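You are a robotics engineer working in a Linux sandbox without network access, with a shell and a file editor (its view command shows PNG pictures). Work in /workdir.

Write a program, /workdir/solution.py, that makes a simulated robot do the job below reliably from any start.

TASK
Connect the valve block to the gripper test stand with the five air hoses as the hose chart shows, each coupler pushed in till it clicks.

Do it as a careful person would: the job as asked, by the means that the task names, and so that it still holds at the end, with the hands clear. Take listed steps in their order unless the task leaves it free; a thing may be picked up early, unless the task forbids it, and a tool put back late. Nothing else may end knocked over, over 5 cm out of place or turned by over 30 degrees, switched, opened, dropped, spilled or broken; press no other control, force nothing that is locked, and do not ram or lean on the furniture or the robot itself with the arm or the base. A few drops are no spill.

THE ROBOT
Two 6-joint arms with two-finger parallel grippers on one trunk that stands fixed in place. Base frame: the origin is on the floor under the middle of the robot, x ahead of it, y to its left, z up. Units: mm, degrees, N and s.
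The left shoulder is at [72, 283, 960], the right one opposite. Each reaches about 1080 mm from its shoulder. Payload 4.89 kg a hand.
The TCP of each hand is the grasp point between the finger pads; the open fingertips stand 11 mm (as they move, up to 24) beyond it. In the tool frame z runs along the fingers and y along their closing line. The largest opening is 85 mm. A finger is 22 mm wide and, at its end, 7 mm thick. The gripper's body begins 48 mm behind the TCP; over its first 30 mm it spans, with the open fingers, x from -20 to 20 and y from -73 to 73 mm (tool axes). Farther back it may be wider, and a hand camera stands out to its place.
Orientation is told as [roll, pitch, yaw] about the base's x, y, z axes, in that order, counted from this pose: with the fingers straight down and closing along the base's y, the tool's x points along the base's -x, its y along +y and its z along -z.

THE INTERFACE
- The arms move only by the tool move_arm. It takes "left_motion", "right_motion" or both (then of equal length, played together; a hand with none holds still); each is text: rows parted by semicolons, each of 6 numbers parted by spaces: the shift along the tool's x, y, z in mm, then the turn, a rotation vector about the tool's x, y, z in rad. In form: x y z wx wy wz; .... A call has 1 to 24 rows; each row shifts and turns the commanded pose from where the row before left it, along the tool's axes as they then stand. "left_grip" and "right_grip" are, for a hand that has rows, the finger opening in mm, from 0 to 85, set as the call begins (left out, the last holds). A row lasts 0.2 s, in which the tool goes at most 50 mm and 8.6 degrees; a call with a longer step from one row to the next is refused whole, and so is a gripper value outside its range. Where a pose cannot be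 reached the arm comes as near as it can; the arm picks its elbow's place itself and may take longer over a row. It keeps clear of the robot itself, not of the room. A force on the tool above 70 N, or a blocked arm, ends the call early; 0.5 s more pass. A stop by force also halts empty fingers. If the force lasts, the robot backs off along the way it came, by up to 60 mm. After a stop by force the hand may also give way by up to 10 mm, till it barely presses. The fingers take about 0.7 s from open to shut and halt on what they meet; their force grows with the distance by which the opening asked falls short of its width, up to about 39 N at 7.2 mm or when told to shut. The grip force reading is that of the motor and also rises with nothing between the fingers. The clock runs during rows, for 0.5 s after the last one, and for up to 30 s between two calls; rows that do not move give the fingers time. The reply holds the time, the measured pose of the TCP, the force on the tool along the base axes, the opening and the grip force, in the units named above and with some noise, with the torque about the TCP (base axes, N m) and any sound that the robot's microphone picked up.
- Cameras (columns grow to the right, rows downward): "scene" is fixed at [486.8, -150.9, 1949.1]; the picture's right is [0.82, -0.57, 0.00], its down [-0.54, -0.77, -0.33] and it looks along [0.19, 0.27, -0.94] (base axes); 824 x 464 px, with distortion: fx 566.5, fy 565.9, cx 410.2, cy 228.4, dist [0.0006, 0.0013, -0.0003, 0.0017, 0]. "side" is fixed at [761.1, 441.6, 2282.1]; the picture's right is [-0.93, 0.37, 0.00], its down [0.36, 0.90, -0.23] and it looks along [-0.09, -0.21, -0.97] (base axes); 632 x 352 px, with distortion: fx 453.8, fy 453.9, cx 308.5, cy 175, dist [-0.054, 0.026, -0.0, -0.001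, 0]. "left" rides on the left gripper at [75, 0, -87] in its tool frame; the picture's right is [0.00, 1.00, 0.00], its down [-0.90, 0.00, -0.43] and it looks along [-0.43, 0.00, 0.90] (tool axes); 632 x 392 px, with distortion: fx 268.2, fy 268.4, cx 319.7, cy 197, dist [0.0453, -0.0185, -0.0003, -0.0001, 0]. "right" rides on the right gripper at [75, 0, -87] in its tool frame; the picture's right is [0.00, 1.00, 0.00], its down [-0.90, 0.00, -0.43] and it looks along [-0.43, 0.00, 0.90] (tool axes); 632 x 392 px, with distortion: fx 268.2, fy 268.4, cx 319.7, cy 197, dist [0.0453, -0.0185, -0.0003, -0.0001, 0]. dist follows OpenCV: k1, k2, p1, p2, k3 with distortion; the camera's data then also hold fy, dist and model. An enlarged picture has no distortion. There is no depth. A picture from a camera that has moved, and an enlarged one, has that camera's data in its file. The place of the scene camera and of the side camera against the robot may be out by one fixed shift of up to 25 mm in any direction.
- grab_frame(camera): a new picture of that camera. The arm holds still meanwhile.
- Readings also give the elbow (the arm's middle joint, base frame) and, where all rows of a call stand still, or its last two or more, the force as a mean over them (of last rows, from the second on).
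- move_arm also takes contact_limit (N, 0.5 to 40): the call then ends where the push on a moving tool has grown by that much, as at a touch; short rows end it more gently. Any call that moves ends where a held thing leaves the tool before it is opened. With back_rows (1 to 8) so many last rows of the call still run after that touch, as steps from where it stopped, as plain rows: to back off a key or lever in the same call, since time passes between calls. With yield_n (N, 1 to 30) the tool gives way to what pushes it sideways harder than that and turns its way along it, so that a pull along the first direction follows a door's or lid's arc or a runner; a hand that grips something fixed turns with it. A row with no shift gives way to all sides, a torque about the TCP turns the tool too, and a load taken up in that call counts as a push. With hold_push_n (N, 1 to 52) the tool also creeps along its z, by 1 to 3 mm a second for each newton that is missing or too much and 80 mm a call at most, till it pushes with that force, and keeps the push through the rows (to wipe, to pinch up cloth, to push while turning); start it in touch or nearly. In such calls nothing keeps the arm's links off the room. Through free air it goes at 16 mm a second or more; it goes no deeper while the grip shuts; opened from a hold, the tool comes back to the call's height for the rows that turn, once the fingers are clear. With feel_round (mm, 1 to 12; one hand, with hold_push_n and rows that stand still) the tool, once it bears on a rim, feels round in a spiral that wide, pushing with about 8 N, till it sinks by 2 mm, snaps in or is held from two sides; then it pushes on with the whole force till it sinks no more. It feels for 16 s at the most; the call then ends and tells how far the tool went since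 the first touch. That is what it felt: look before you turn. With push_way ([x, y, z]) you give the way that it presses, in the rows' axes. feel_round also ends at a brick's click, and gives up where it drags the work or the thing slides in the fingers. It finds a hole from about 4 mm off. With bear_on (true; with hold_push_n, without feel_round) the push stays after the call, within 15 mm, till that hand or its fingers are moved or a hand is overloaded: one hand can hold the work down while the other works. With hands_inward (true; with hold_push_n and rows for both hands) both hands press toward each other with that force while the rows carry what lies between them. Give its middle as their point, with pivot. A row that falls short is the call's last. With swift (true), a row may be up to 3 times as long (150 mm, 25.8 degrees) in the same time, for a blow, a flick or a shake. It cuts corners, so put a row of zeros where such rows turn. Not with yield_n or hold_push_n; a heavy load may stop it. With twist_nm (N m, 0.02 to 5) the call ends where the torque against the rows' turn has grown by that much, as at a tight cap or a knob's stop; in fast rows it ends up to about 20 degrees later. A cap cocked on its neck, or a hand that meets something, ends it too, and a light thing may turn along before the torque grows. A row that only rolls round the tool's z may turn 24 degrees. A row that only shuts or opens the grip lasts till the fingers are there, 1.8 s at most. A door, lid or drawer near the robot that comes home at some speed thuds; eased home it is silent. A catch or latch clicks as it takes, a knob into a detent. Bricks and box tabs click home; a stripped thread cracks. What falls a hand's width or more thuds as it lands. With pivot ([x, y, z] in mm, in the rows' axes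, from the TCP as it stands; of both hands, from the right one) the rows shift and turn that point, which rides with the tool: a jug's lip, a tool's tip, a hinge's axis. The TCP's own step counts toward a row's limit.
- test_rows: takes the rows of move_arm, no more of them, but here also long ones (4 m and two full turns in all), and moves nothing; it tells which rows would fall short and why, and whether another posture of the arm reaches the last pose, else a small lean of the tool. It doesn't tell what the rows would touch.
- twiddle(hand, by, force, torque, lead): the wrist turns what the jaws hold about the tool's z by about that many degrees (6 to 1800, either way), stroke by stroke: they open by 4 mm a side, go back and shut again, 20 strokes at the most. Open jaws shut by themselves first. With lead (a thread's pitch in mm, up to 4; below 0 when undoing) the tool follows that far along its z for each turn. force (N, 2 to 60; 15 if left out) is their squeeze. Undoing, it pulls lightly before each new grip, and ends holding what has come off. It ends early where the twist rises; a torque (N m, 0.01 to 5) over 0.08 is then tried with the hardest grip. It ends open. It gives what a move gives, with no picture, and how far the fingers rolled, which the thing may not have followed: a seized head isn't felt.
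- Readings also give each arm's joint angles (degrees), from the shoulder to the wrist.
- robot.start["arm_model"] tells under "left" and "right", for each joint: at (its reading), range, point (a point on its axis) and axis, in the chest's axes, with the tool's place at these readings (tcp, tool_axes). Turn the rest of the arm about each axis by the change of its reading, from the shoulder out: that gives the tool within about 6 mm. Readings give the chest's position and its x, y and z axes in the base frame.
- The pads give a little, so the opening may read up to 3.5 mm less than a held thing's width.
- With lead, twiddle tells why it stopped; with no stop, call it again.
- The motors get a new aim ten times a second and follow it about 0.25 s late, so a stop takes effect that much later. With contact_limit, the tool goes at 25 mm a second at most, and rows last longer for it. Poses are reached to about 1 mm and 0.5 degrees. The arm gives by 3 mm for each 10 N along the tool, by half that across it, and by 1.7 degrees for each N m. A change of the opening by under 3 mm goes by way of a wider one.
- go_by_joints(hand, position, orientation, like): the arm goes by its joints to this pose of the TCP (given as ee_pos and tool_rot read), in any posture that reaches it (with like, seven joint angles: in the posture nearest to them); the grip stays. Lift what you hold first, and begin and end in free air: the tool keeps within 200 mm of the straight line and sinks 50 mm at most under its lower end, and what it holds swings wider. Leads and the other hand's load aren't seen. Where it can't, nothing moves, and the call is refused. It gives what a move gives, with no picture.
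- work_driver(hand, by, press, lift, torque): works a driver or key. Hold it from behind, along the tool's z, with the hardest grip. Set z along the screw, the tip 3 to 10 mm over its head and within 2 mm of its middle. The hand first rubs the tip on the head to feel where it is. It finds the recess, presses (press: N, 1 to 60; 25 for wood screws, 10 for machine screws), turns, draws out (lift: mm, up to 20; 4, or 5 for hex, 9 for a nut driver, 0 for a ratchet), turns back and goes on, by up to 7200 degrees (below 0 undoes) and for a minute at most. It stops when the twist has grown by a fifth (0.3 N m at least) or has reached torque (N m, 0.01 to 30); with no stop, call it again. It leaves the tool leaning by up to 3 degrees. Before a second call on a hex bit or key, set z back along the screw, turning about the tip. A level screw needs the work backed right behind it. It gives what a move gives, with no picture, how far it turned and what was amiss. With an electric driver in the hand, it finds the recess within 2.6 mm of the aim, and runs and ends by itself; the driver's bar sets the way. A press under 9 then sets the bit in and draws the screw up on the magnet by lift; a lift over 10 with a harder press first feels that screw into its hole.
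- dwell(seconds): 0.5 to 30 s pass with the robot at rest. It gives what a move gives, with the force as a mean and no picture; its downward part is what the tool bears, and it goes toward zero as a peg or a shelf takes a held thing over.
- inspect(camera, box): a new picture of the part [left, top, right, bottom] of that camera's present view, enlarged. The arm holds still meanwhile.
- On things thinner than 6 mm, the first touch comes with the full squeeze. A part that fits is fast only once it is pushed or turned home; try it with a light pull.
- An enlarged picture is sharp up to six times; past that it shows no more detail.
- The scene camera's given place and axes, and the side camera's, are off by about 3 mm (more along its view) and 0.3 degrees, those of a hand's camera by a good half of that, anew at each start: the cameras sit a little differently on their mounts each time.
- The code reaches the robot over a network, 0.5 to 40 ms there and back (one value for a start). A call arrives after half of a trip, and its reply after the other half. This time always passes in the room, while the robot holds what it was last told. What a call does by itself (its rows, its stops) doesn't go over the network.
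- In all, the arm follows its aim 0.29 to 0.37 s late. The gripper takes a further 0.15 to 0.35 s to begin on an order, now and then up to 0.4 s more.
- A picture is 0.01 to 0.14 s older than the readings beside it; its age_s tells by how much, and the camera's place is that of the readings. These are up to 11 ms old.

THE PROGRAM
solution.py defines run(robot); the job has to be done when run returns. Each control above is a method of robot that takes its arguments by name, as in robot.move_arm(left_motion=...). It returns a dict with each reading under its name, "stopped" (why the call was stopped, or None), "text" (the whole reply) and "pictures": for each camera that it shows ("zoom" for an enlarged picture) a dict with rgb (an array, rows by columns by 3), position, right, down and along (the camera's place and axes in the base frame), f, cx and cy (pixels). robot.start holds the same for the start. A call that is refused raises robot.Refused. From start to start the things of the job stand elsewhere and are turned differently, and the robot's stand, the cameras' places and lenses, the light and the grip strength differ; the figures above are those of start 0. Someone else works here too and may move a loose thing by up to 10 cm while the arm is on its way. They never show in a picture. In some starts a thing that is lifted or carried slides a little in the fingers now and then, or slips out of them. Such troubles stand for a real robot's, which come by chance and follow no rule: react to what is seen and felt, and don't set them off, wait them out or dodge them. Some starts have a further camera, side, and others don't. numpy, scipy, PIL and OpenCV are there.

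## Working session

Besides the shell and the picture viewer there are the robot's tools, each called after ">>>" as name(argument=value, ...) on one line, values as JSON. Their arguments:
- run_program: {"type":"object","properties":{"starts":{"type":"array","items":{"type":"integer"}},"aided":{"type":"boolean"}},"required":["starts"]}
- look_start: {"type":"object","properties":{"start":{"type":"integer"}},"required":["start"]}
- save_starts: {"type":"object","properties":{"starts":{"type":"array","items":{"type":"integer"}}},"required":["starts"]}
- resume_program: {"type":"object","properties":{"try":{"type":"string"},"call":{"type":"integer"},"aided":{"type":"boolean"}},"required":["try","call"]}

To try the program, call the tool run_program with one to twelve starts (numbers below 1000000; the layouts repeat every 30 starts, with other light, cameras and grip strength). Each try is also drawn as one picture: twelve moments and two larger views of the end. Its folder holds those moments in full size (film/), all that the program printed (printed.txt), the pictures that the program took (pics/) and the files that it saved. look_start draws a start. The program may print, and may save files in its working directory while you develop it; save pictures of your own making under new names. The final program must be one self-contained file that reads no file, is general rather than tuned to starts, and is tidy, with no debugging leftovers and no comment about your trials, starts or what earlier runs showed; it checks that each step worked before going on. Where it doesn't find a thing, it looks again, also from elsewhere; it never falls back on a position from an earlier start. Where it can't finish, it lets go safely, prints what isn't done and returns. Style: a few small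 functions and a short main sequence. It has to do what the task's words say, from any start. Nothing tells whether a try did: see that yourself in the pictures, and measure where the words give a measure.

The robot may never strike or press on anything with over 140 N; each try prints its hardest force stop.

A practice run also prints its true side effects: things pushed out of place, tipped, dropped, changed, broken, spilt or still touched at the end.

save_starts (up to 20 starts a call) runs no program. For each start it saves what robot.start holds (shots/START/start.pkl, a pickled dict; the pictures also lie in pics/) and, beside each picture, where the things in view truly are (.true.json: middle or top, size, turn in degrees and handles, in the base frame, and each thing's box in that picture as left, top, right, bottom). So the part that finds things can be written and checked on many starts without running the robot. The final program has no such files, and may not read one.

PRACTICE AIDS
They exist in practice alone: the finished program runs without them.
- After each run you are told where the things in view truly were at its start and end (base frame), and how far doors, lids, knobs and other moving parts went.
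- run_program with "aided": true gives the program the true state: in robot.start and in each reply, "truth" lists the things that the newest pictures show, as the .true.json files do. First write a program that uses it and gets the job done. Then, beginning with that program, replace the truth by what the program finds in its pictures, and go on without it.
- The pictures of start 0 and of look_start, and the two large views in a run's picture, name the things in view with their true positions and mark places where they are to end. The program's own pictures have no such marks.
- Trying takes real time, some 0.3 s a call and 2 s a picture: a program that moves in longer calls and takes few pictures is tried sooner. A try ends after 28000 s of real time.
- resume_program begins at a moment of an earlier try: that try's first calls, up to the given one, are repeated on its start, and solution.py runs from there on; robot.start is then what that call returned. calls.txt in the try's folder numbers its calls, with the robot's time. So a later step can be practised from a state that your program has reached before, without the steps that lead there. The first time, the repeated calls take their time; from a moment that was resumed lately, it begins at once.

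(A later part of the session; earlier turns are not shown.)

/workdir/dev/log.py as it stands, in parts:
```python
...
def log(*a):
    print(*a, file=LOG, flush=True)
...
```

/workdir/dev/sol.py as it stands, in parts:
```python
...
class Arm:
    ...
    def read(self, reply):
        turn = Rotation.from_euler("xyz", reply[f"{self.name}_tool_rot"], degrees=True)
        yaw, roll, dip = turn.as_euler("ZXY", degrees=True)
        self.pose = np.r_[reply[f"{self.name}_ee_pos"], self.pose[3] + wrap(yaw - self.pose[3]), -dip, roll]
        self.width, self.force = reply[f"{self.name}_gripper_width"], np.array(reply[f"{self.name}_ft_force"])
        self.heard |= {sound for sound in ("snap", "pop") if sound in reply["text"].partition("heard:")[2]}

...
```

```bash
cd /workdir; awk '/^MOVE 11 /,/^MOVE 13 /' runs/020_start80/log.txt | cut -c1-260; echo; awk '/^MOVE 18 /,/^MOVE 19 /' runs/020_start80/log.txt | cut -c1-260; awk '/^MOVE 22 /,/^MOVE 23 /' runs/020_start80/log.txt | cut -c1-260; cat dev/pk.py
```

```text
MOVE 11 ('blue', 0) left [762.2 173.5 865.5] 67 behind 2.0 6 0 0 raised 0 to None blue yellow green 
  [213] t=441 l rows=12 {'left_grip': 20.0} [762.7, 169.9, 1004.7] [-0.3, -6.1, 66.9] f [0.63, 0.4, -0.17] w 20.1 0.0 head pan, tilt: [0.7, 41.6]
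  [214] picture 56 left None
   closer [762.4 173.7 865.5] 64 was [762.2 173.5 865.5] 67 room 13.0 was 13.0 gap 7.1
  [215] t=444 l rows=7  [762.3, 173.5, 902.0] [-0.3, -6.1, 64.1] f [-0.5, 0.5, -0.4] w 20.1 0.1 head pan, tilt: [0.7, 41.6]
  [216] t=445 l rows=2  [761.2, 171.3, 899.1] [-0.3, -6.1, 64.1] f [-0.3, 0.2, 0.0] w 20.1 0.0 head pan, tilt: [0.7, 41.6]
  [217] t=448 l rows=12 {'contact_limit': 3} [761.6, 171.1, 885.4] [-0.3, -6.1, 64.1] f [0.6, -0.5, 1.1] w 20.1 0.1 head pan, tilt: [0.7, 41.6] stopped in row 12 (left hand): the force on the tool changed by as much as was asked; the commanded pose now l
   down [ 0.1 -0.8  0.9  0.1  0.1 -0.3]
  [218] t=449 l rows=1 {'left_grip': 0} [761.6, 171.1, 885.5] [-0.3, -6.1, 64.1] f [0.01, -0.11, 0.29] w 13.7 22.0 head pan, tilt: [0.7, 41.6]
  [219] t=452 l rows=15  [759.8, 250.4, 948.4] [0.0, -6.0, -0.2] f [-0.07, -0.2, -0.13] w 13.7 21.7 head pan, tilt: [0.7, 41.6]
  [220] picture 57 left [255, 195, 385, 300]
  [221] t=454 l rows=4  [804.8, 250.5, 929.9] [0.0, -6.0, -0.1] f [-0.2, 0.0, -0.7] w 13.7 21.5 head pan, tilt: [0.7, 41.6]
  [222] t=455 l rows=2  [811.2, 250.7, 930.1] [0.0, -6.0, -0.1] f [-0.1, 0.4, 0.0] w 13.7 22.4 head pan, tilt: [0.7, 41.6]
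  [223] t=456 l rows=2  [811.1, 251.5, 929.0] [0.0, -6.0, -0.1] f [0.3, -0.4, -0.7] w 13.7 22.1 head pan, tilt: [0.7, 41.6]
  [224] t=457 l rows=2  [810.2, 249.6, 929.7] [0.0, -6.0, -0.1] f [0.3, -0.1, -0.5] w 13.7 21.7 head pan, tilt: [0.7, 41.6]
  [225] t=458 l rows=2  [809.9, 250.5, 929.5] [0.0, -6.0, -0.1] f [0.6, -0.6, 0.4] w 13.7 22.3 head pan, tilt: [0.7, 41.6]
   before [-4.7  0.   0.1]
  [226] t=461 l rows=19 {'contact_limit': 14} [821.4, 250.0, 931.6] [-0.1, -5.8, -0.2] f [-1.2, 0.2, 1.8] w 13.7 22.2 head pan, tilt: [0.7, 41.6] stopped in row 13 (left hand): the force on the tool changed by as much as was asked; the commanded pose now l
   pushed [ 6.8 -0.6  2.1] set()
  [227] t=463 l rows=14 {'contact_limit': 24} [822.8, 249.7, 931.6] [0.0, -5.4, -0.1] f [-2.5, -0.6, 1.9] w 13.7 21.6 head pan, tilt: [0.7, 41.6] stopped in row 9 (left hand): the force on the tool changed by as much as was asked; the commanded pose now li
   pushed on [ 8.  -0.8  1.9] set()
  [228] t=466 l rows=8  [759.9, 251.1, 945.9] [0.0, -6.3, -0.1] f [0.2, 0.0, 0.3] w 13.7 22.1 head pan, tilt: [0.7, 41.6]
  [229] picture 58 left [255, 195, 385, 300]
  [230] t=469 l rows=15 {'contact_limit': 6} [760.4, 176.9, 949.0] [-0.7, -6.1, 59.8] f [-0.1, 0.1, 0.6] w 13.7 22.1 head pan, tilt: [0.7, 41.6]
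  [231] t=473 l rows=15 {'contact_limit': 6} [761.3, 171.8, 893.2] [-0.7, -6.1, 64.0] f [0.0, -0.3, -0.8] w 13.7 21.8 head pan, tilt: [0.7, 41.6]
  [232] t=474 l rows=5 {'contact_limit': 4} [762.3, 171.8, 885.8] [-0.6, -6.1, 64.0] f [0.1, 0.5, 0.0] w 13.7 21.5 head pan, tilt: [0.7, 41.6]
TROUBLE the coupler did not get into its port
  [233] t=476 l rows=1 {'left_grip': 20.0} [762.3, 171.8, 885.8] [-0.6, -6.1, 64.0] f [0.09, -0.32, 0.11] w 20.4 0.4 head pan, tilt: [0.7, 41.6]
  [234] t=479 l rows=13 {'contact_limit': 4} [761.3, 172.5, 946.7] [-0.6, -6.1, 64.0] f [0.5, 0.5, -0.1] w 20.4 0.1 head pan, tilt: [0.7, 41.6]
  [235] t=482 l rows=13 {'contact_limit': 4} [759.9, 171.9, 1003.2] [-0.6, -6.1, 64.0] f [-0.4, -0.1, 0.2] w 20.4 0.0 head pan, tilt: [0.7, 41.6]
  [236] t=485 l rows=12 {'left_grip': 4} [657.6, 60.2, 1224.9] [0.0, 4.3, 0.2] f [-0.38, -0.37, 0.47] w 4.7 0.1 head pan, tilt: [0.7, 41.6]
  [237] picture 59 left [0, 0, 330, 290]
  [238] picture 60 left [302, 0, 632, 290]
ENDS yellow0:720,-194,13 yellow1:735,-264,13 green0:783,400,49 green1:826,345,51 blue0:798,192,64
MOVE 12 ('blue', 0) left [797.2 190.6 865.5] 64 behind 2.0 14 -5 0 raised 0 to None blue yellow green 
  [239] t=492 l rows=14 {'left_grip': 20.0} [795.2, 187.2, 1009.0] [-5.8, -14.4, 65.4] f [0.56, 0.2, -0.25] w 19.6 0.2 head pan, tilt: [0.7, 41.6]
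  [240] picture 61 left None
   closer [797.1 193.2 865.5] 57 was [797.2 190.6 865.5] 64 room 13.0 was 13.0 gap 6.6
  [241] t=494 l rows=7  [793.4, 189.3, 904.6] [-5.7, -14.4, 58.6] f [0.1, -0.5, 0.2] w 19.6 0.1 head pan, tilt: [0.7, 41.6]
  [242] t=495 l rows=2  [792.5, 189.6, 901.6] [-5.8, -14.4, 58.6] f [-0.3, -0.3, -0.3] w 19.6 0.1 head pan, tilt: [0.7, 41.6]
  [243] t=498 l rows=12 {'contact_limit': 3} [794.5, 189.3, 887.4] [-5.7, -14.4, 58.6] f [0.2, 0.1, -0.1] w 19.6 0.1 head pan, tilt: [0.7, 41.6] stopped in row 11 (left hand): the force on the tool changed by as much as was asked; the commanded pose now l
   down [ 1.9 -0.4  0.6  0.2  0.5 -0.5]
  [244] t=499 l rows=1 {'left_grip': 0} [794.5, 189.3, 887.4] [-5.7, -14.4, 58.6] f [-0.12, 0.14, 0.22] w 14.2 22.2 head pan, tilt: [0.7, 41.6]
  [245] t=503 l rows=15  [758.0, 251.6, 950.9] [-0.2, -14.0, -0.2] f [0.02, -0.13, -0.25] w 14.2 22.0 head pan, tilt: [0.7, 41.6]
  [246] picture 62 left [255, 195, 385, 300]
  [247] t=504 l rows=4  [802.7, 250.9, 930.0] [-0.2, -13.9, -0.1] f [0.8, -0.7, -0.2] w 14.2 21.6 head pan, tilt: [0.7, 41.6]
  [248] t=505 l rows=2  [809.1, 250.0, 931.5] [-0.2, -14.0, -0.1] f [-0.5, -0.3, 0.2] w 14.2 22.3 head pan, tilt: [0.7, 41.6]
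   before [-3.6 -0.6  0. ]
  [249] t=509 l rows=19 {'contact_limit': 14} [822.2, 249.9, 935.1] [-0.2, -14.2, -0.1] f [-2.1, -0.9, 2.9] w 14.2 22.0 head pan, tilt: [0.7, 41.6] stopped in row 16 (left hand): the force on the tool changed by as much as was asked; the commanded pose now l
   pushed [ 9.5 -0.7  3.8] set()
  [250] t=511 l rows=11 {'contact_limit': 24} [822.5, 249.8, 935.5] [-0.1, -13.4, -0.1] f [-4.4, 0.2, 2.1] w 14.2 21.8 head pan, tilt: [0.7, 41.6] stopped in row 8 (left hand): the force on the tool changed by as much as was asked; the commanded pose now li
   pushed on [ 9.5 -0.7  3.7] set()
  [251] t=513 l rows=8  [758.7, 250.3, 947.8] [0.0, -14.4, -0.6] f [-0.3, -0.5, 1.0] w 14.2 22.4 head pan, tilt: [0.7, 41.6]
  [252] picture 63 left [255, 195, 385, 300]
  [253] t=517 l rows=16 {'contact_limit': 6} [776.8, 190.8, 951.0] [-5.5, -14.2, 58.2] f [0.4, -1.0, -0.3] w 14.2 22.3 head pan, tilt: [0.7, 41.6]
  [254] t=521 l rows=16 {'contact_limit': 6} [793.0, 190.0, 895.0] [-5.5, -14.2, 58.2] f [0.5, -0.3, -0.4] w 14.2 21.7 head pan, tilt: [0.7, 41.6]
  [255] t=522 l rows=4 {'contact_limit': 4} [792.1, 190.1, 888.0] [-5.5, -14.2, 58.2] f [0.5, -0.8, -0.9] w 14.2 21.5 head pan, tilt: [0.7, 41.6]
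TROUBLE the coupler did not get into its port
  [256] t=524 l rows=1 {'left_grip': 20.0} [792.1, 190.0, 888.0] [-5.5, -14.2, 58.2] f [0.02, 0.03, 0.03] w 19.7 0.1 head pan, tilt: [0.7, 41.6]
  [257] t=527 l rows=13 {'contact_limit': 4} [791.7, 189.0, 948.3] [-5.5, -14.2, 58.2] f [1.0, -0.6, 0.6] w 19.7 0.1 head pan, tilt: [0.7, 41.6]
  [258] t=530 l rows=12 {'contact_limit': 4} [790.9, 190.0, 1003.7] [-5.5, -14.2, 58.2] f [0.6, 0.8, 0.3] w 19.7 0.1 head pan, tilt: [0.7, 41.6]
  [259] t=533 l rows=13 {'left_grip': 4} [657.3, 60.3, 1224.5] [0.1, 4.3, -0.3] f [-0.99, -0.27, 0.5] w 3.5 0.1 head pan, tilt: [0.7, 41.6]
  [260] picture 64 left [0, 0, 330, 290]
  [261] picture 65 left [302, 0, 632, 290]
ENDS yellow0:720,-194,13 yellow1:735,-264,14 green0:784,400,50 green1:826,345,51 blue0:800,193,66
MOVE 13 ('yellow', 0) left [ 717.8 -194.9  865.5] 13 behind 2.0 20 0 0 raised 0 to (array([689. , -50.3, 865.5]), 61, 64.0) blue yellow green 

MOVE 18 ('blue', 0) left [576.9 169.3 865.5] 87 behind 2.0 6 0 0 raised 0 to None blue yellow green 
  [333] t=711 l rows=15 {'left_grip': 20.0} [576.4, 168.9, 1007.2] [0.1, -6.0, 86.7] f [-0.07, -0.17, -0.03] w 19.9 0.0 head pan, tilt: [0.7, 41.6]
  [334] picture 81 left None
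   closer [576.8 169.4 865.5] 87 was [576.9 169.3 865.5] 87 room 13.0 was 13.0 gap 139.8
  [335] t=714 l rows=7  [576.3, 166.5, 900.6] [0.1, -6.0, 86.6] f [-0.2, 0.4, -0.7] w 19.9 0.0 head pan, tilt: [0.7, 41.6]
  [336] t=715 l rows=2  [576.3, 167.7, 899.2] [0.1, -6.0, 86.6] f [-0.2, 0.6, -0.9] w 19.9 0.1 head pan, tilt: [0.7, 41.6]
  [337] t=718 l rows=12 {'contact_limit': 3} [576.8, 167.4, 885.2] [0.1, -6.0, 86.6] f [-0.1, -0.1, 0.7] w 19.9 0.1 head pan, tilt: [0.7, 41.6] stopped in row 12 (left hand): the force on the tool changed by as much as was asked; the commanded pose now l
   down [ 0.1  0.   0.7 -0.4  0.   0.1]
  [338] t=720 l rows=1 {'left_grip': 0} [576.8, 167.4, 885.4] [0.1, -6.0, 86.6] f [0.05, -0.14, 0.31] w 13.5 21.6 head pan, tilt: [0.7, 41.6]
  [339] t=724 l rows=17  [758.8, 250.1, 948.6] [0.1, -6.1, -0.3] f [0.35, -0.31, 0.03] w 13.5 21.7 head pan, tilt: [0.7, 41.6]
  [340] picture 82 left [255, 195, 385, 300]
  [341] t=725 l rows=4  [806.3, 250.6, 930.1] [0.0, -6.1, -0.3] f [-0.9, -0.2, -0.7] w 13.5 22.2 head pan, tilt: [0.7, 41.6]
  [342] t=726 l rows=2  [811.5, 251.8, 929.4] [0.0, -6.1, -0.3] f [-0.3, -0.3, 0.3] w 13.5 21.3 head pan, tilt: [0.7, 41.6]
  [343] t=727 l rows=2  [811.4, 250.8, 929.1] [0.0, -6.1, -0.3] f [0.1, 0.2, 0.4] w 13.5 21.7 head pan, tilt: [0.7, 41.6]
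   before [-3.8  0.2 -0.1]
  [344] t=730 l rows=19 {'contact_limit': 14} [822.0, 250.0, 931.4] [0.1, -5.9, -0.3] f [-0.4, 0.2, 2.6] w 13.1 21.6 head pan, tilt: [0.7, 41.6] stopped in row 13 (left hand): the force on the tool changed by as much as was asked; the commanded pose now l
   pushed [ 6.7 -0.5  2.1] set()
  [345] t=732 l rows=14 {'contact_limit': 24} [824.0, 250.1, 930.6] [0.3, -5.8, -0.2] f [-1.2, -1.5, 1.7] w 12.8 22.0 head pan, tilt: [0.7, 41.6] stopped in row 9 (left hand): the force on the tool changed by as much as was asked; the commanded pose now li
   pushed on [ 8.7 -0.3  1.2] set()
  [346] t=734 l rows=8  [758.9, 250.4, 948.0] [-0.2, -6.0, -0.1] f [0.2, -1.2, -0.3] w 12.8 22.0 head pan, tilt: [0.7, 41.6]
  [347] picture 83 left [255, 195, 385, 300]
  [348] t=739 l rows=19 {'contact_limit': 6} [676.3, 213.5, 947.4] [-0.2, -6.1, 40.3] f [-0.4, 0.0, 1.1] w 12.8 21.4 head pan, tilt: [0.7, 41.6]
  [349] t=743 l rows=18 {'contact_limit': 6} [595.6, 175.6, 947.6] [-0.5, -5.9, 78.4] f [-0.3, 0.2, 0.5] w 12.8 21.0 head pan, tilt: [0.7, 41.6]
  [350] t=747 l rows=18 {'contact_limit': 6} [577.4, 167.3, 892.1] [-0.2, -5.4, 86.9] f [-0.2, -0.7, -0.2] w 12.8 21.3 head pan, tilt: [0.7, 41.6]
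  [351] t=749 l rows=4 {'contact_limit': 4} [578.4, 167.1, 886.2] [-0.2, -5.4, 86.9] f [0.9, 0.0, -0.4] w 12.8 22.0 head pan, tilt: [0.7, 41.6]
TROUBLE the coupler did not get into its port
  [352] t=750 l rows=1 {'left_grip': 20.0} [578.4, 167.1, 886.2] [-0.2, -5.4, 86.9] f [-0.02, 0.01, 0.16] w 19.7 0.1 head pan, tilt: [0.7, 41.6]
  [353] t=753 l rows=13 {'contact_limit': 4} [577.5, 167.0, 947.2] [-0.2, -5.4, 86.9] f [0.7, -0.3, 0.7] w 19.7 0.1 head pan, tilt: [0.7, 41.6]
  [354] t=756 l rows=13 {'contact_limit': 4} [577.0, 167.9, 1004.2] [-0.2, -5.4, 86.9] f [-0.1, -0.4, 0.6] w 19.7 0.1 head pan, tilt: [0.7, 41.6]
  [355] t=760 l rows=15 {'left_grip': 4} [659.6, 61.4, 1224.9] [-0.4, 4.7, -0.1] f [-0.57, 0.19, 0.78] w 3.2 0.0 head pan, tilt: [0.7, 41.6]
  [356] picture 84 left [0, 0, 330, 290]
  [357] picture 85 left [302, 0, 632, 290]
ENDS yellow0:690,-47,35 yellow1:762,-120,16 green0:783,401,50 green1:827,346,51 blue0:575,167,85
MOVE 19 ('blue', 0) left [572.  127.5 865.5] 94 behind 40.0 0 0 -180 raised 0 to (array([537. ,  66.8, 865.5]), 69, 8) blue yellow green 
MOVE 22 ('blue', 0) left [620.3 164.7 865.5] 47 behind 2.0 6 0 0 raised 0 to None blue yellow green 
  [418] t=900 l rows=10 {'left_grip': 20.0} [618.0, 162.3, 1005.5] [0.1, -5.9, 46.7] f [0.04, -0.1, -0.3] w 20.0 0.0 head pan, tilt: [0.7, 41.6]
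  [419] picture 97 left None
   closer [620.5 165.  865.5] 47 was [620.3 164.7 865.5] 47 room 13.0 was 13.0 gap 140.5
  [420] t=903 l rows=7  [619.1, 163.5, 903.4] [0.2, -5.9, 46.7] f [-0.1, 0.8, 0.6] w 20.0 0.1 head pan, tilt: [0.7, 41.6]
  [421] t=904 l rows=2  [619.8, 163.5, 898.9] [0.2, -5.9, 46.7] f [-0.5, -0.7, -0.9] w 20.0 0.0 head pan, tilt: [0.7, 41.6]
  [422] t=907 l rows=12 {'contact_limit': 3} [619.0, 162.3, 885.2] [0.1, -5.9, 46.7] f [-0.7, 0.4, 1.0] w 20.0 0.1 head pan, tilt: [0.7, 41.6] stopped in row 11 (left hand): the force on the tool changed by as much as was asked; the commanded pose now l
   down [-0.2 -1.2  0.7 -0.3 -0.1  0.1]
  [423] t=908 l rows=1 {'left_grip': 0} [618.9, 163.3, 885.5] [0.1, -5.9, 46.7] f [0.35, -0.25, 0.36] w 13.8 21.7 head pan, tilt: [0.7, 41.6]
  [424] t=911 l rows=14  [759.1, 251.2, 950.8] [-0.1, -6.4, 0.2] f [0.29, 0.12, -0.45] w 13.8 21.9 head pan, tilt: [0.7, 41.6]
  [425] picture 98 left [255, 195, 385, 300]
  [426] t=913 l rows=4  [806.0, 251.8, 929.0] [0.0, -6.1, 0.2] f [0.0, 0.2, 0.3] w 13.8 21.5 head pan, tilt: [0.7, 41.6]
  [427] t=914 l rows=2  [811.0, 249.5, 929.2] [0.0, -6.0, 0.2] f [0.1, 0.0, 0.0] w 13.8 21.4 head pan, tilt: [0.7, 41.6]
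  [428] t=915 l rows=2  [811.4, 250.5, 929.0] [0.0, -6.1, 0.2] f [-0.4, 1.0, 0.6] w 13.8 22.1 head pan, tilt: [0.7, 41.6]
  [429] t=916 l rows=2  [810.4, 249.6, 928.9] [0.0, -6.1, 0.2] f [0.2, -0.5, -1.0] w 13.8 21.7 head pan, tilt: [0.7, 41.6]
  [430] t=917 l rows=2  [810.3, 250.5, 929.0] [0.0, -6.1, 0.2] f [-0.6, -0.2, -0.8] w 13.8 21.7 head pan, tilt: [0.7, 41.6]
   before [-4.5  0.2 -0.3]
  [431] t=921 l rows=19 {'contact_limit': 14} [825.3, 249.9, 929.3] [-0.1, -5.3, 0.1] f [-1.2, -0.1, 0.3] w 13.8 21.7 head pan, tilt: [0.7, 41.6] heard: snap stopped in row 18 (left hand): the force on the tool changed by as much as was asked; the commanded po
   pushed [10.3 -0.5 -0.4] {'snap'}
  [432] t=922 l rows=1 {'left_grip': 20.0} [825.3, 250.0, 929.4] [-0.1, -5.3, 0.1] f [-0.41, -0.01, -0.09] w 19.9 0.1 head pan, tilt: [0.7, 41.6]
  [433] t=926 l rows=17 {'contact_limit': 4} [817.9, 249.6, 1002.8] [-0.1, -5.3, 0.1] f [0.7, 0.2, -0.1] w 19.9 0.2 head pan, tilt: [0.7, 41.6]
  [434] t=929 l rows=10 {'left_grip': 4} [661.4, 60.0, 1226.0] [0.1, 5.0, 0.1] f [-1.19, -0.08, 0.68] w 3.3 0.0 head pan, tilt: [0.7, 41.6]
  [435] picture 99 left [0, 0, 330, 290]
  [436] picture 100 left [302, 0, 632, 290]
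ENDS yellow0:690,-47,34 yellow1:762,-120,16 green0:783,402,50 green1:826,345,52
MOVE 23 ('yellow', 1) right [ 760.1 -120.2  865.5] 16 behind 2.0 6 0 0 raised 0 to None yellow green 
import pickle,cv2,numpy as np,sys,glob
def load(run,n=None):
    d=pickle.load(open(run if n is None else f'/workdir/runs/{run}/p{n:03d}.pk','rb')); d['rgb']=cv2.imdecode(np.frombuffer(d['png'],np.uint8),1)[...,::-1].copy(); return d
def sheet(ims,cols,w=None,names=None,out='/workdir/v/x.png'):
    o=[]
    w=w or ims[0].shape[1]; h=max(int(i.shape[0]*w/i.shape[1]) for i in ims)
    for k,im in enumerate(ims):
        im=np.clip(im,0,255).astype(np.uint8); im=cv2.resize(im,(w,int(im.shape[0]*w/im.shape[1])),interpolation=cv2.INTER_AREA)
        t=np.zeros((h,w,3),np.uint8); t[:im.shape[0]]=im[...,::-1]
        if names: cv2.putText(t,str(names[k]),(4,14),0,.5,(255,0,255))
        o.append(t)
    while len(o)%cols: o.append(o[0]*0)
    cv2.imwrite(out,np.vstack([np.hstack(o[i:i+cols]) for i in range(0,len(o),cols)]))
if __name__=='__main__':
    # pk.py cols width run:n,n,n ...
    ims,names=[],[]
    for a in sys.argv[3:]:
        run,ns=a.split(':')
        for n in ns.split(','): ims.append(load(run,int(n))['rgb']); names.append(run[-8:]+':'+n)
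    sheet(ims,int(sys.argv[1]),int(sys.argv[2]),names)
```

```bash
cd /workdir; python dev/pk.py 3 520 020_start80:57,58,62,63,82,83,98,56,61
```

```text
(no output)
```

View /workdir/v/x.png

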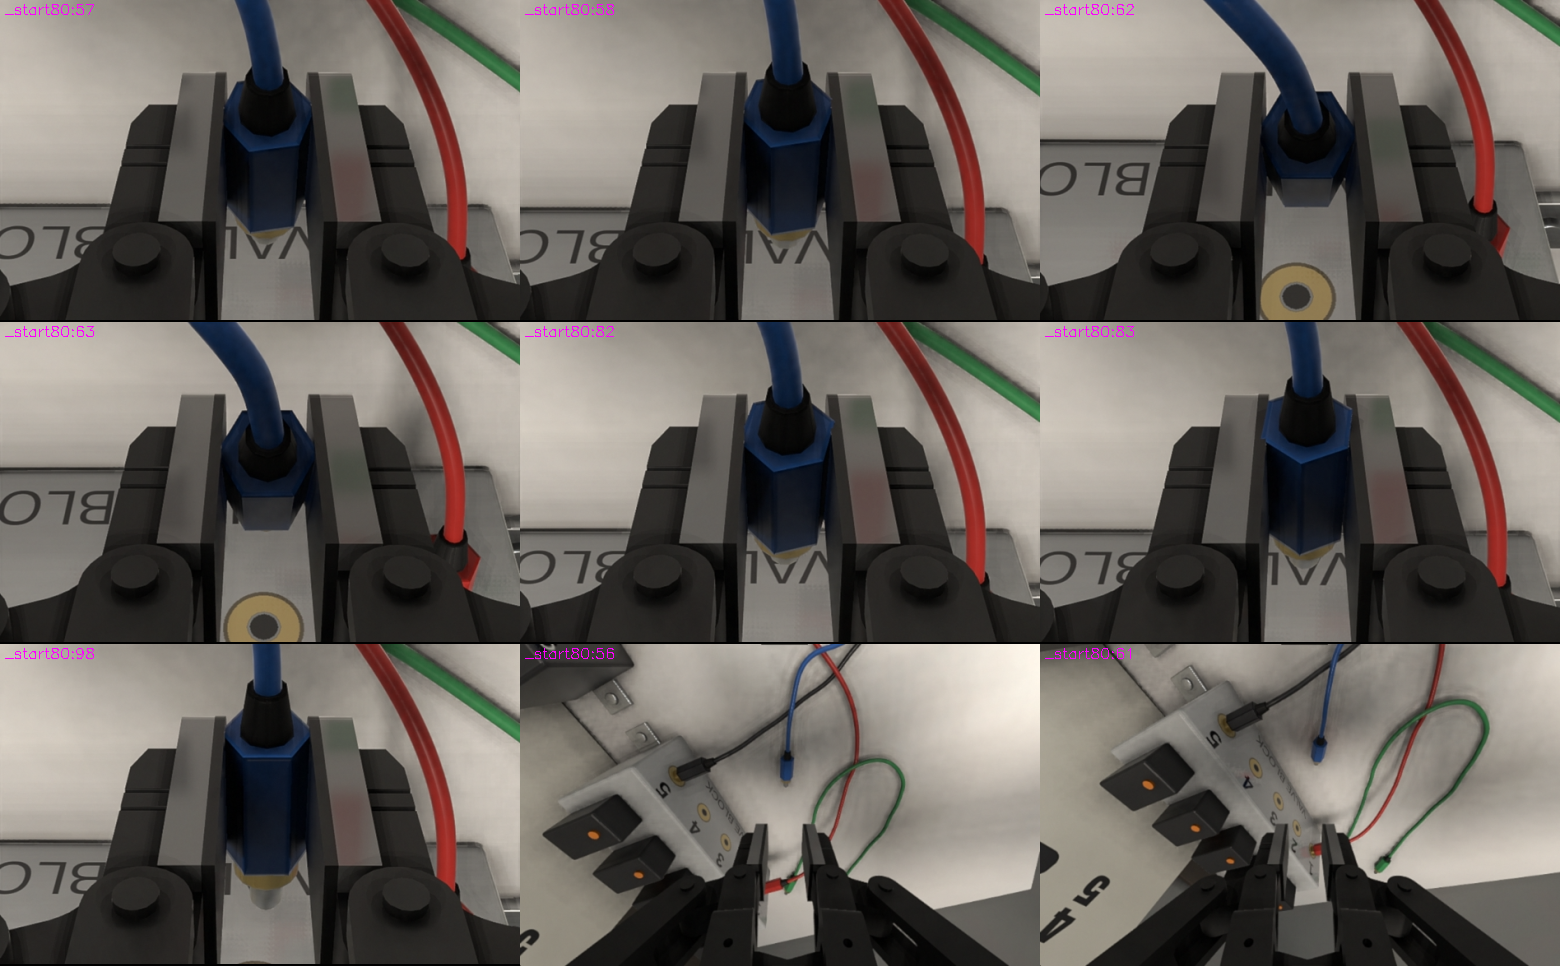

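```bash
cd /workdir; cat > dev/st_push.py <<'E'
import glob,re,sys,numpy as np
rows=[]
for d in sorted(glob.glob('runs/01[5-9]_start*')+glob.glob('runs/02*_start*')):
    try: L=open(d+'/log.txt').read().split('\n')
    except: continue
    pic=None;cur=None
    for l in L:
        m=re.search(r'picture (\d+) \w+ \[255',l)
        if m: pic=int(m.group(1))
        if l.startswith('MOVE'): mv=l
        if l.startswith('   before'): cur=dict(run=d[5:],pic=pic,mv=mv,ev=[]); rows.append(cur)
        m=re.match(r'   (pushed on|pushed|felt|tilted) +\[(.*?)\] (.*)',l)
        if m and cur: cur['ev'].append((m.group(1),[float(x) for x in m.group(2).split()],'snap' in m.group(3)))
import pickle; pickle.dump(rows,open('/tmp/push.pk','wb'))
first=np.array([r['ev'][0][1] for r in rows if r['ev'] and r['ev'][0][2]])
print(len(rows),len(first),np.percentile(first,[0,1,5,50,95,99,100],axis=0).round(1))
for r in rows:
    if r['ev'] and not r['ev'][0][2]: print(r['run'],r['pic'],r['mv'][5:24],re.search(r'behind \S+ (\S+ \S+)',r['mv']).group(1) if 'behind' in r['mv'] else '',*r['ev'])
E
python dev/st_push.py | cut -c1-200
```

```text
259 237 [[ 8.4 -1.3 -2.5]
 [ 8.9 -1.1 -1.8]
 [ 9.6 -1.  -0.9]
 [10.4 -0.1 -0.2]
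 [11.7  0.8  0.3]
 [12.4  0.9  0.4]
 [12.8  1.   1.6]]
018_start24 38 4 ('black', 1) left 6 0 ('pushed', [7.6, -0.1, -0.1], False) ('pushed on', [9.3, -0.3, -0.1], True)
018_start25 40 4 ('black', 0) left 6 0 ('pushed', [0.7, 0.4, 0.6], False) ('felt', [10.0, 0.2, -2.7], True)
018_start25 58 8 ('blue', 0) left  6 0 ('pushed', [7.1, 0.2, -0.0], False) ('pushed on', [9.8, 0.1, -0.9], True)
018_start28 49 7 ('blue', 1) left  6 0 ('pushed', [8.6, 0.7, 0.8], False) ('pushed on', [11.0, 0.6, 0.5], True)
018_start28 77 13 ('green', 1) lef 6 0 ('pushed', [11.5, 0.7, -0.2], False) ('pushed on', [13.2, 0.6, -0.5], True)
018_start33 30 2 ('red', 1) left [ 6 0 ('pushed', [9.2, -0.7, -0.5], False) ('pushed on', [10.9, -0.6, -0.5], True)
019_start36 77 13 ('green', 1) lef 6 0 ('pushed', [7.1, 0.5, 1.2], False) ('pushed on', [10.9, 0.7, 1.0], True)
019_start40 75 13 ('yellow', 0) le 6 0 ('pushed', [8.0, 0.0, 1.0], False) ('pushed on', [11.5, 0.2, 0.7], True)
019_start55 30 2 ('black', 1) left 6 0 ('pushed', [1.8, 0.8, 0.3], False) ('felt', [11.0, 0.5, -2.7], True)
020_start69 40 6 ('red', 1) left [ 6 0 ('pushed', [7.9, 0.5, -0.1], False) ('pushed on', [10.4, 0.8, -0.3], True)
020_start69 60 12 ('yellow', 0) le 6 0 ('pushed', [8.1, 0.7, 0.4], False) ('pushed on', [11.1, 0.9, -0.4], True)
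020_start75 54 10 ('red', 1) left  6 0 ('pushed', [7.6, -0.4, 1.3], False) ('pushed on', [11.3, -0.4, 0.6], True)
020_start75 76 16 ('green', 1) lef 6 0 ('pushed', [7.9, -0.3, 0.4], False) ('pushed on', [11.7, -0.5, 0.1], True)
020_start76 69 12 ('yellow', 1) le 14 0 ('pushed', [2.0, -0.6, -0.0], False) ('felt', [10.7, 0.0, 1.5], True)
020_start80 57 11 ('blue', 0) left 6 0 ('pushed', [6.8, -0.6, 2.1], False) ('pushed on', [8.0, -0.8, 1.9], False)
020_start80 62 12 ('blue', 0) left 14 -5 ('pushed', [9.5, -0.7, 3.8], False) ('pushed on', [9.5, -0.7, 3.7], False)
020_start80 82 18 ('blue', 0) left 6 0 ('pushed', [6.7, -0.5, 2.1], False) ('pushed on', [8.7, -0.3, 1.2], False)
020_start80 90 20 ('blue', 0) left 6 0 ('pushed', [7.6, -0.6, 1.3], False) ('pushed on', [10.0, -0.6, 0.8], False)
020_start85 37 5 ('red', 1) left [ 6 0 ('pushed', [7.5, -0.4, 0.7], False) ('pushed on', [11.2, -0.4, 0.3], True)
020_start85 73 15 ('green', 1) lef 6 0 ('pushed', [6.3, -0.1, 1.2], False) ('pushed on', [10.5, -0.3, 0.7], True)
020_start89 49 9 ('blue', 1) left  6 0 ('pushed', [7.8, -0.3, 1.5], False) ('pushed on', [11.5, -0.1, 0.8], True)
020_start89 68 14 ('yellow', 0) le 6 0 ('pushed', [8.2, -0.2, 0.7], False) ('pushed on', [11.1, -0.0, 0.1], True)
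```

```bash
cd /workdir; python dev/pk.py 6 300 018_start24:38 018_start25:40,58 018_start28:49,77 018_start33:30 019_start36:77 019_start40:75 019_start55:30 020_start69:40,60 020_start75:54,76 020_start76:69 020_start80:57,90,98 020_start85:37,73 020_start89:49,68 020_start85:28,31,34
```

```text
(no output)
```

View /workdir/v/x.png

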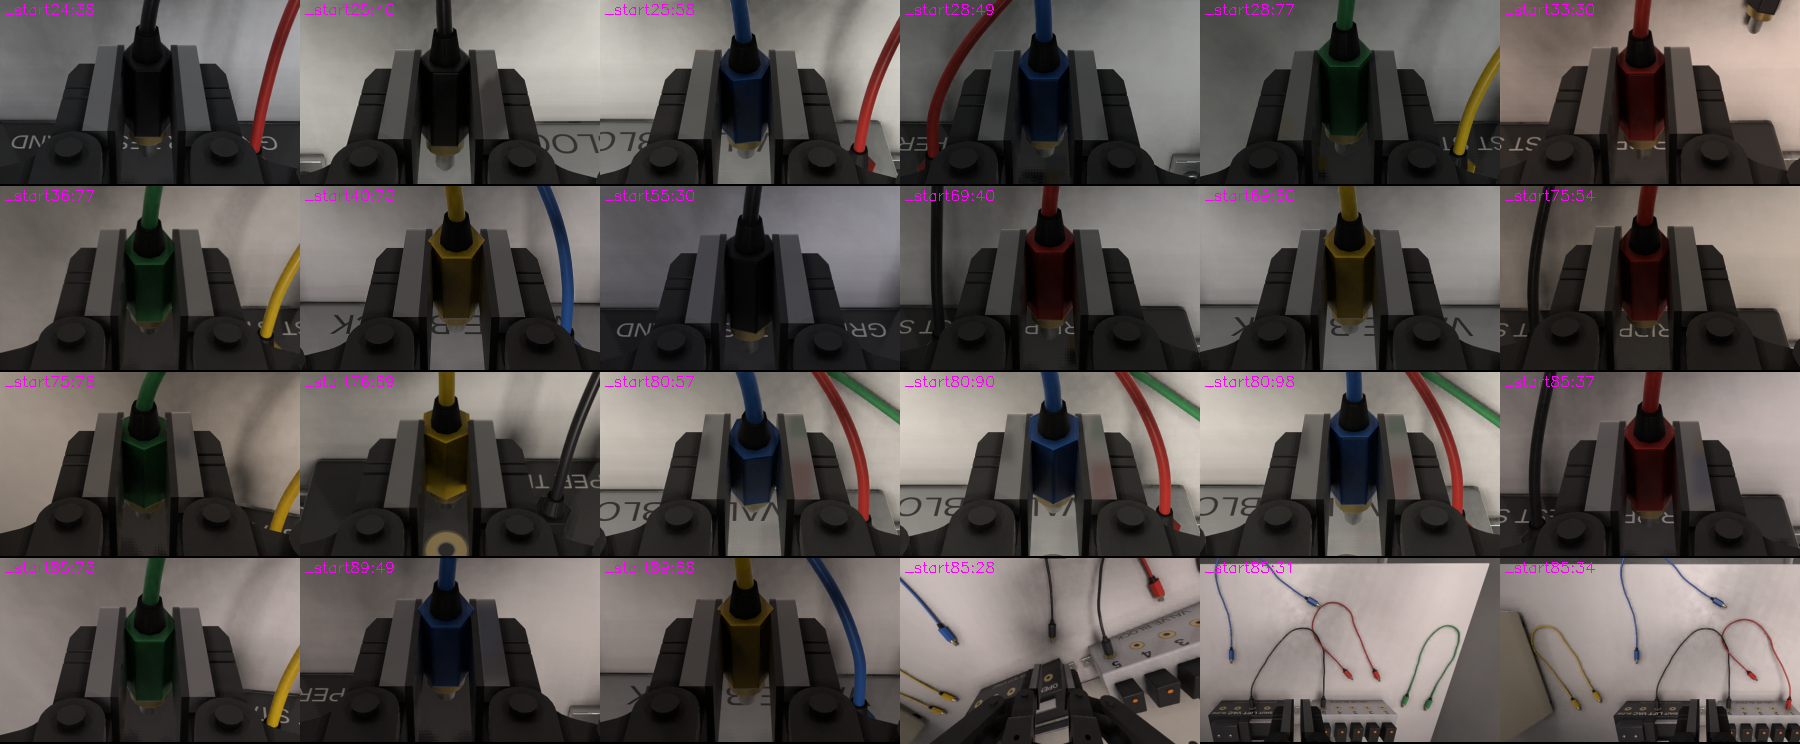

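```bash
cd /workdir; cat > dev/st_raised.py <<'E'
import glob,re,sys,numpy as np
for d in sorted(glob.glob(f'runs/{sys.argv[1]}_start*')):
    T=open(d+'/log.txt').read().split('\nMOVE ')[1:]
    for t in T:
        L=t.split('\n')
        if 'raised 0' in L[0] and 'met something' not in t: continue
        print(d[5:],L[0][:95])
        for l in L[1:]:
            if l.startswith(('   closer','   down','   raised','TROUBLE')): print('      ',l[:120])
            elif "_grip': 0}" in l: print('         ',re.search(r' w .*? .*? ',l).group(0))
            elif "contact_limit': 6" in l: print('         ',re.search(r'\} (\[.*?\]).* (w .*? .*? )',l).groups(),'left the tool' in l, 'stopped' in l)
E
python dev/st_raised.py 020
```

```text
020_start69 3 ('blue', 1) left [667.3 -55.7 866.8] -41 behind 2.0 0 0 0 raised 3.8 to (array([569.7, -31.8,
          closer [667.3 -55.7 866.8] -40 was [667.3 -55.7 866.8] -41 room 8.0 was 8.0 gap 86.0
          down [ 0.1 -0.4 -0.8 -0.4  0.6  0.3]
          raised [-0.  -0.6  0.2 -0.4  0.6  0.3]
           w 13.4 31.5 
          ('[658.0, -53.0, 952.8]', 'w 12.6 32.2 ') False False
          ('[606.7, -40.2, 951.7]', 'w 0.1 25.8 ') True True
       TROUBLE it slipped out of the fingers
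020_start69 7 ('blue', 1) left [646.3  12.3 866.8] -2 behind 2.0 0 0 0 raised 3.8 to (array([584.8,  58.2, 
          closer [646.3  12.4 866.8] -1 was [646.3  12.3 866.8] -2 room 7.0 was 8.0 gap 78.7
          down [-0.1 -0.9  8.9 -0.5  0.8 -0.6]
       TROUBLE the fingers met something
020_start70 6 ('blue', 1) left [ 682.1 -107.2  866.1] 27 behind 2.0 0 0 0 raised 3.8 to (array([570.7, -62.
          closer [ 684.3 -109.   866.1] 24 was [ 682.1 -107.2  866.1] 27 room 16.0 was 15.5 gap 42.6
          down [ 0.1 -1.1 -3.9 -0.1  0.2  0. ]
          raised [ 0.   0.2  0.  -0.1  0.2  0. ]
           w 14.0 22.5 
          ('[670.7, -103.4, 952.1]', 'w 14.0 22.8 ') False False
          ('[588.6, -70.9, 951.8]', 'w 14.0 23.4 ') False False
          ('[570.2, -63.3, 896.2]', 'w 14.0 22.7 ') False False
020_start74 4 ('black', 1) left [712.8  47.5 866.1] -73 behind 2.0 0 0 0 raised 3.8 to (array([759.9, -48.8
          closer [713.2  47.6 866.1] -71 was [712.8  47.5 866.1] -73 room 12.5 was 15.5 gap 34.7
          down [-0.2  1.8 -3.7 -0.  -0.1  0.2]
          raised [ 0.4 -0.1  0.4 -0.  -0.1  0.2]
           w 14.0 24.5 
          ('[715.7, 39.5, 952.3]', 'w 14.0 24.8 ') False False
          ('[753.0, -36.3, 951.8]', 'w 14.0 24.8 ') False False
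          ('[758.4, -48.5, 895.5]', 'w 14.0 24.6 ') False False
020_start74 6 ('black', 1) right [739.8 -13.6 866.1] -66 behind 2.0 7 0 180 raised 3.8 to (array([760.2, -7
          closer [740.5 -12.5 866.1] -67 was [739.8 -13.6 866.1] -66 room 25.0 was 28.5 gap 2.4
          down [ 0.4  1.  -3.8  0.1  0.   0. ]
          raised [-0.1  0.4 -0.7  0.1  0.  -0.1]
           w 14.0 25.3 
          ('[749.4, -42.6, 953.9]', 'w 14.0 24.7 ') False False
          ('[760.1, -82.7, 897.9]', 'w 14.0 24.9 ') False False
020_start74 9 ('red', 0) left [759.1 132.9 866.1] 20 behind 2.0 0 0 0 raised 3.8 to (array([759.1, 189.1, 8
          closer [760.3 133.2 866.1] 19 was [759.1 132.9 866.1] 20 room 12.0 was 10.0 gap 4.2
          down [ 0.3 -0.6  7.   0.2 -0.1 -0.3]
       TROUBLE the fingers met something
020_start75 7 ('red', 0) left [789.  356.9 865.7] -9 behind 2.0 0 0 0 raised 3.8 to (array([725.8, 352.5, 8
          closer [789.  360.1 865.7] -9 was [789.  356.9 865.7] -9 room 9.0 was 10.0 gap 35.4
          down [ 2.2 -0.1 -3.3  0.1  0.4 -0.3]
          raised [-0.2  0.2 -0.3  0.1  0.4 -0.4]
           w 14.1 41.8 
          ('[753.0, 356.8, 951.2]', 'w 14.1 42.1 ') False False
          ('[727.0, 351.9, 895.1]', 'w 14.1 41.1 ') False False
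020_start75 8 ('red', 1) left [778.1 284.3 865.7] 15 behind 2.0 0 0 0 raised 3.8 to (array([739.5,  56.3, 8
          closer [778.1 285.8 865.7] 14 was [778.1 284.3 865.7] 15 room 8.5 was 9.0 gap 19.0
          down [ 0.1 -0.7  0.4 -0.1  0.1 -0.1]
          raised [ 0.   0.3  0.6 -0.1  0.1 -0.1]
           w 13.3 41.8 
          ('[761.3, 277.1, 950.2]', 'w 13.3 41.9 ') False False
          ('[752.4, 178.6, 949.9]', 'w 13.3 41.8 ') False False
          ('[742.9, 84.9, 949.0]', 'w 13.3 41.2 ') False False
          ('[740.2, 58.0, 950.5]', 'w 0.2 33.9 ') True True
       TROUBLE it slipped out of the fingers
020_start76 2 ('black', 1) left [681.1  39.7 866. ] 14 behind 2.0 0 0 0 raised 3.8 to (array([718.3, -32.1,
          closer [682.   39.9 866. ] 16 was [681.1  39.7 866. ] 14 room 8.0 was 9.5 gap 33.9
          down [-0.6 -0.1 -0.1 -0.1 -0.  -0.1]
          raised [-0.6 -0.1 -0.1 -0.1 -0.  -0.1]
           w 13.9 33.8 
          ('[699.5, 6.4, 950.3]', 'w 13.9 33.7 ') False False
          ('[719.4, -32.6, 895.5]', 'w 13.9 33.8 ') False False
020_start80 2 ('black', 1) left [774.1 135.  865.5] 30 behind 2.0 0 0 0 raised 3.8 to (array([733.4,  57.6,
          closer [775.2 135.7 865.5] 30 was [774.1 135.  865.5] 30 room 11.0 was 11.0 gap 4.6
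          down [-0.3 -0.6  8.7 -0.   0.4 -0.2]
       TROUBLE the fingers met something
020_start80 9 ('blue', 0) left [669.7 107.4 865.5] 81 behind 2.0 0 0 0 raised 3.8 to (array([763.8, 174.8, 
          closer [669.3 107.6 865.5] 84 was [669.7 107.4 865.5] 81 room 14.0 was 12.0 gap 80.5
          down [ 0.8 -1.7 -3.3 -0.3 -0.2 -0.1]
          raised [-0.3  0.4 -0.  -0.3 -0.2 -0.1]
           w 13.6 21.6 
          ('[680.2, 115.9, 951.0]', 'w 13.6 21.9 ') False False
          ('[745.6, 163.8, 951.0]', 'w 13.6 21.6 ') False False
          ('[763.4, 175.3, 894.6]', 'w 13.6 22.1 ') False False
020_start80 21 ('blue', 0) left [513.7 106.8 865.5] 125 behind 2.0 0 0 0 raised 3.8 to (array([629.4, 159.5
          closer [514.4 106.3 865.5] 125 was [513.7 106.8 865.5] 125 room 28.0 was 28.0 gap 52.8
          down [ 1.   0.1 -3.3 -0.1 -0.   0. ]
          raised [-0.1  0.3 -0.  -0.1 -0.   0. ]
           w 13.5 22.1 
          ('[527.3, 112.5, 951.5]', 'w 13.5 22.0 ') False False
          ('[608.0, 148.8, 950.6]', 'w 13.5 21.5 ') False False
          ('[629.5, 159.7, 893.9]', 'w 13.5 21.8 ') False False
020_start82 0 ('blue', 1) right [797.3 -52.2 866.5] 10 behind 2.0 0 0 0 raised 0 to (array([ 769.6, -107.6,
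          closer [798.3 -52.7 866.5] 10 was [797.3 -52.2 866.5] 10 room 13.0 was 13.0 gap 3.3
          down [ 1.4 -0.4  5.1  0.2 -0.  -0.1]
       TROUBLE the fingers met something
020_start82 1 ('blue', 1) right [798.2 -52.8 866.5] 9 behind 2.0 0 0 0 raised 3.8 to (array([ 769.6, -107.6
          closer [798.3 -53.  866.5] 10 was [798.2 -52.8 866.5] 9 room 28.0 was 28.0 gap 6.7
          down [ 0.5 -0.3  1.4 -0.4 -0.1  0.1]
          raised [ 0.6  0.1  1.  -0.5  0.4  0.2]Traceback (most recent call last):
  File "/workdir/dev/st_raised.py", line 10, in <module>
    elif "_grip': 0}" in l: print('         ',re.search(r' w .*? .*? ',l).group(0))
                                              ^^^^^^^^^^^^^^^^^^^^^^^^^^^^^^^^^
AttributeError: 'NoneType' object has no attribute 'group'
```

```bash
cd /workdir; sed -i "s/re.search(r' w .\*? .\*? ',l).group(0)/re.search(r' w \\\\S+ \\\\S+',l).group(0)/; s/(w .\*? .\*? )'/(w \\\\S+ \\\\S+)'/" dev/st_raised.py; python dev/st_raised.py 020 | sed -n '/020_start82 1 /,$p'; cat dev/replay.py | head -60
```

```text
020_start82 1 ('blue', 1) right [798.2 -52.8 866.5] 9 behind 2.0 0 0 0 raised 3.8 to (array([ 769.6, -107.6
          closer [798.3 -53.  866.5] 10 was [798.2 -52.8 866.5] 9 room 28.0 was 28.0 gap 6.7
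          down [ 0.5 -0.3  1.4 -0.4 -0.1  0.1]
          raised [ 0.6  0.1  1.  -0.5  0.4  0.2]
           w 12.4 41.7
          ('[797.1, -52.5, 896.6]', 'w 0.2 32.1') False True
       TROUBLE it slipped out of the fingers
020_start82 3 ('black', 1) left [717.3  19.8 866.5] -8 behind 2.0 0 0 0 raised 3.8 to (array([769.5, -47.7,
          closer [716.2  20.  866.5] -7 was [717.3  19.8 866.5] -8 room 27.0 was 8.0 gap 35.7
          down [ 0.5 -0.1 -4.4 -0.  -0.1  0.1]
          raised [ 0.3 -0.2  0.1 -0.  -0.1  0.2]
           w 11.3 42.4
          ('[715.7, 19.8, 897.1]', 'w 0.0 31.8') True True
       TROUBLE it slipped out of the fingers
020_start82 5 ('black', 1) left [722.1   2.8 866.5] -30 behind 2.0 0 0 0 raised 3.8 to (array([770.2, -62. 
          closer [721.1   2.9 866.5] -31 was [722.1   2.8 866.5] -30 room 15.0 was 15.5 gap 25.0
          down [-1.   0.4 -4.   0.1 -0.2  0. ]
          raised [ 0.3  0.5 -0.2  0.1 -0.2  0. ]
           w 11.3 41.7
          ('[721.5, 3.0, 897.2]', 'w 0.0 33.5') True True
       TROUBLE it slipped out of the fingers
020_start86 2 ('black', 1) left [657.   87.3 866.2] 6 behind 2.0 0 0 0 raised 3.8 to (array([759.7, -78. , 
          closer [657.9  88.1 866.2] 7 was [657.   87.3 866.2] 6 room 7.0 was 7.0 gap 50.3
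          down [ 0.3  0.7 -0.2 -0.  -0.   0.3]
          raised [-0.1 -0.5  0.   0.1  0.   0.2]
           w 13.4 39.3
          ('[678.9, 55.1, 952.6]', 'w 13.4 39.3') False False
          ('[736.4, -38.8, 952.9]', 'w 12.2 38.9') False False
          ('[759.8, -76.3, 895.9]', 'w 12.2 39.1') False False
020_start86 4 ('black', 0) left [602.3 173.  866.2] 18 behind 2.0 0 0 0 raised 3.8 to (array([729.8,  99.1,
          closer [602.5 173.3 866.2] 19 was [602.3 173.  866.2] 18 room 9.0 was 9.0 gap 18.2
          down [ 0.1  0.3 -1.   0.1  0.1  0.3]
          raised [ 0.1 -0.5  0.2  0.1 -0.   0.2]
           w 12.3 38.2
          ('[623.6, 161.5, 951.8]', 'w 12.3 39.2') False False
          ('[703.2, 114.2, 952.3]', 'w 12.3 39.0') False False
          ('[729.0, 98.9, 896.3]', 'w 12.3 39.1') False False
020_start89 0 ('black', 1) left [598.4 144.1 865.4] 1 behind 2.0 0 0 0 raised 3.8 to (array([667. ,   7.4, 
          closer [598.4 144.  865.4] 2 was [598.4 144.1 865.4] 1 room -2.0 was 7.0 gap 39.3
       TROUBLE it does not lie as expected
020_start89 3 ('black', 1) left [559.9 148.3 865.4] -24 behind 2.0 0 0 0 raised 3.8 to (array([667.6,   7.9
          closer [560.6 147.9 865.4] -26 was [559.9 148.3 865.4] -24 room 8.0 was 8.0 gap 97.7
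          down [ 0.4 -0.5  0.8 -0.2  0.4  0. ]
          raised [ 0.3 -0.5  0.7 -0.2  0.4  0. ]
           w 13.8 35.9
          ('[581.3, 120.8, 949.8]', 'w 13.8 35.5') False False
          ('[643.2, 39.1, 949.7]', 'w 13.8 36.0') False False
          ('[667.2, 8.2, 893.3]', 'w 13.8 34.8') False False
# rebuilds the planner's state at each survey of a run
import sys,re,glob; sys.path.insert(0,'dev')
from t_seat import *
sol.log=lambda *a:None
def states(run):
    """yields (index, plan, move line, following lines); plan.table is rebuilt lazily by plan.load()"""
    plan=setup(run); L=open(f'runs/{run}/log.txt').read().split('\n'); pics=[]; k=0; key=None
    for i,l in enumerate(L):
        m=re.match(r'  \[\d+\] picture (\d+) \w+ \[(0|302), 0,',l)
        if m: pics.append(int(m[1]))
        if l.startswith('MOVE'): key=eval(re.search(r"\(.*?\)",l)[0])
        if 'heard' in l and 'snap' in l.partition('heard')[2] and l.startswith('  ['): plan.plugged.add(key)
        if l.startswith('   seated'):
            m=re.search(r"(\(.*?\)) (-?[\d.]+)",l)
            if float(m[2])<.55: plan.plugged.discard(eval(m[1]))
        if l.startswith('ENDS'):
            def load(pics=pics):
                views=[]
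                for a,b in zip(pics[::2],pics[1::2]): views=[look(plan,run,a),look(plan,run,b)]+views
                b=plan.bench; plan.table=map_table(plan,views,(b.front,b.right),(b.back,b.left)); plan.views=views
                plan.ends=[e for c in COLOURS for e in loose_ends(plan,c,views[0])]
            plan.load=load; plan.pics=pics; j=next((j for j in range(i+1,len(L)) if L[j].startswith('ENDS')),len(L))
            yield k,plan,L[i+1],L[i+2:j]; k+=1; pics=[]
def nums(s): return [float(x) for x in re.findall(r'-?\d+\.?\d*',s)]
def draw(plan,marks=(),scale=1.0):
    """top view: far side up, left is left"""
    t=plan.table; im=np.clip(t.shades*215,0,255).astype(np.uint8); im[~t.seen]=(120,120,130)
    im=cv2.resize(np.ascontiguousarray(im[::-1,::-1]),None,fx=scale,fy=scale); H,W=t.seen.shape
    px=lambda p:(int((W-1-(p[1]-t.origin[1]))*scale),int((H-1-(p[0]-t.origin[0]))*scale))
    for a,b,c in marks:
        if b is None: cv2.circle(im,px(a),int(14*scale),c,1,cv2.LINE_AA)
        else: cv2.arrowedLine(im,px(a),px(b),c,1,cv2.LINE_AA,tipLength=8/max(8,np.linalg.norm((np.array(a)-b)[:2])))
    return im
def logged(plan,line):
    if not line.startswith('MOVE'): return []
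    key=eval(re.search(r"\(.*?\)",line)[0]); arr=[np.array(nums(a)) for a in re.findall(r'\[(.*?)\]',line)]
    e=next((e for e in plan.ends if e.key==key),None)
    return ([(e.middle,None,(255,0,255))] if e else [])+[(arr[0],arr[1] if len(arr)>1 else plan.seat(*key).middle,(255,0,255))]
if __name__=='__main__':
    # replay.py cols width run:k,k | run:h (first pull of each series)
    ims,names=[],[]
    for spec in sys.argv[3:]:
        run,ks=spec.split(':'); prev=None
        for k,plan,line,rest in states(run):
            pull=line.startswith('MOVE') and 'behind 2.0' not in line; key=line.startswith('MOVE') and re.search(r"\(.*?\)",line)[0]
            if (ks=='h' and pull and prev!=key) or str(k) in ks.split(','):
                plan.load(); ims.append(draw(plan,logged(plan,line))); names.append(f'{run[-2:]}:{k}')
            prev=pull and key
            if k>32: break
    pk.sheet(ims,int(sys.argv[1]),int(sys.argv[2]),names); print(names)
```

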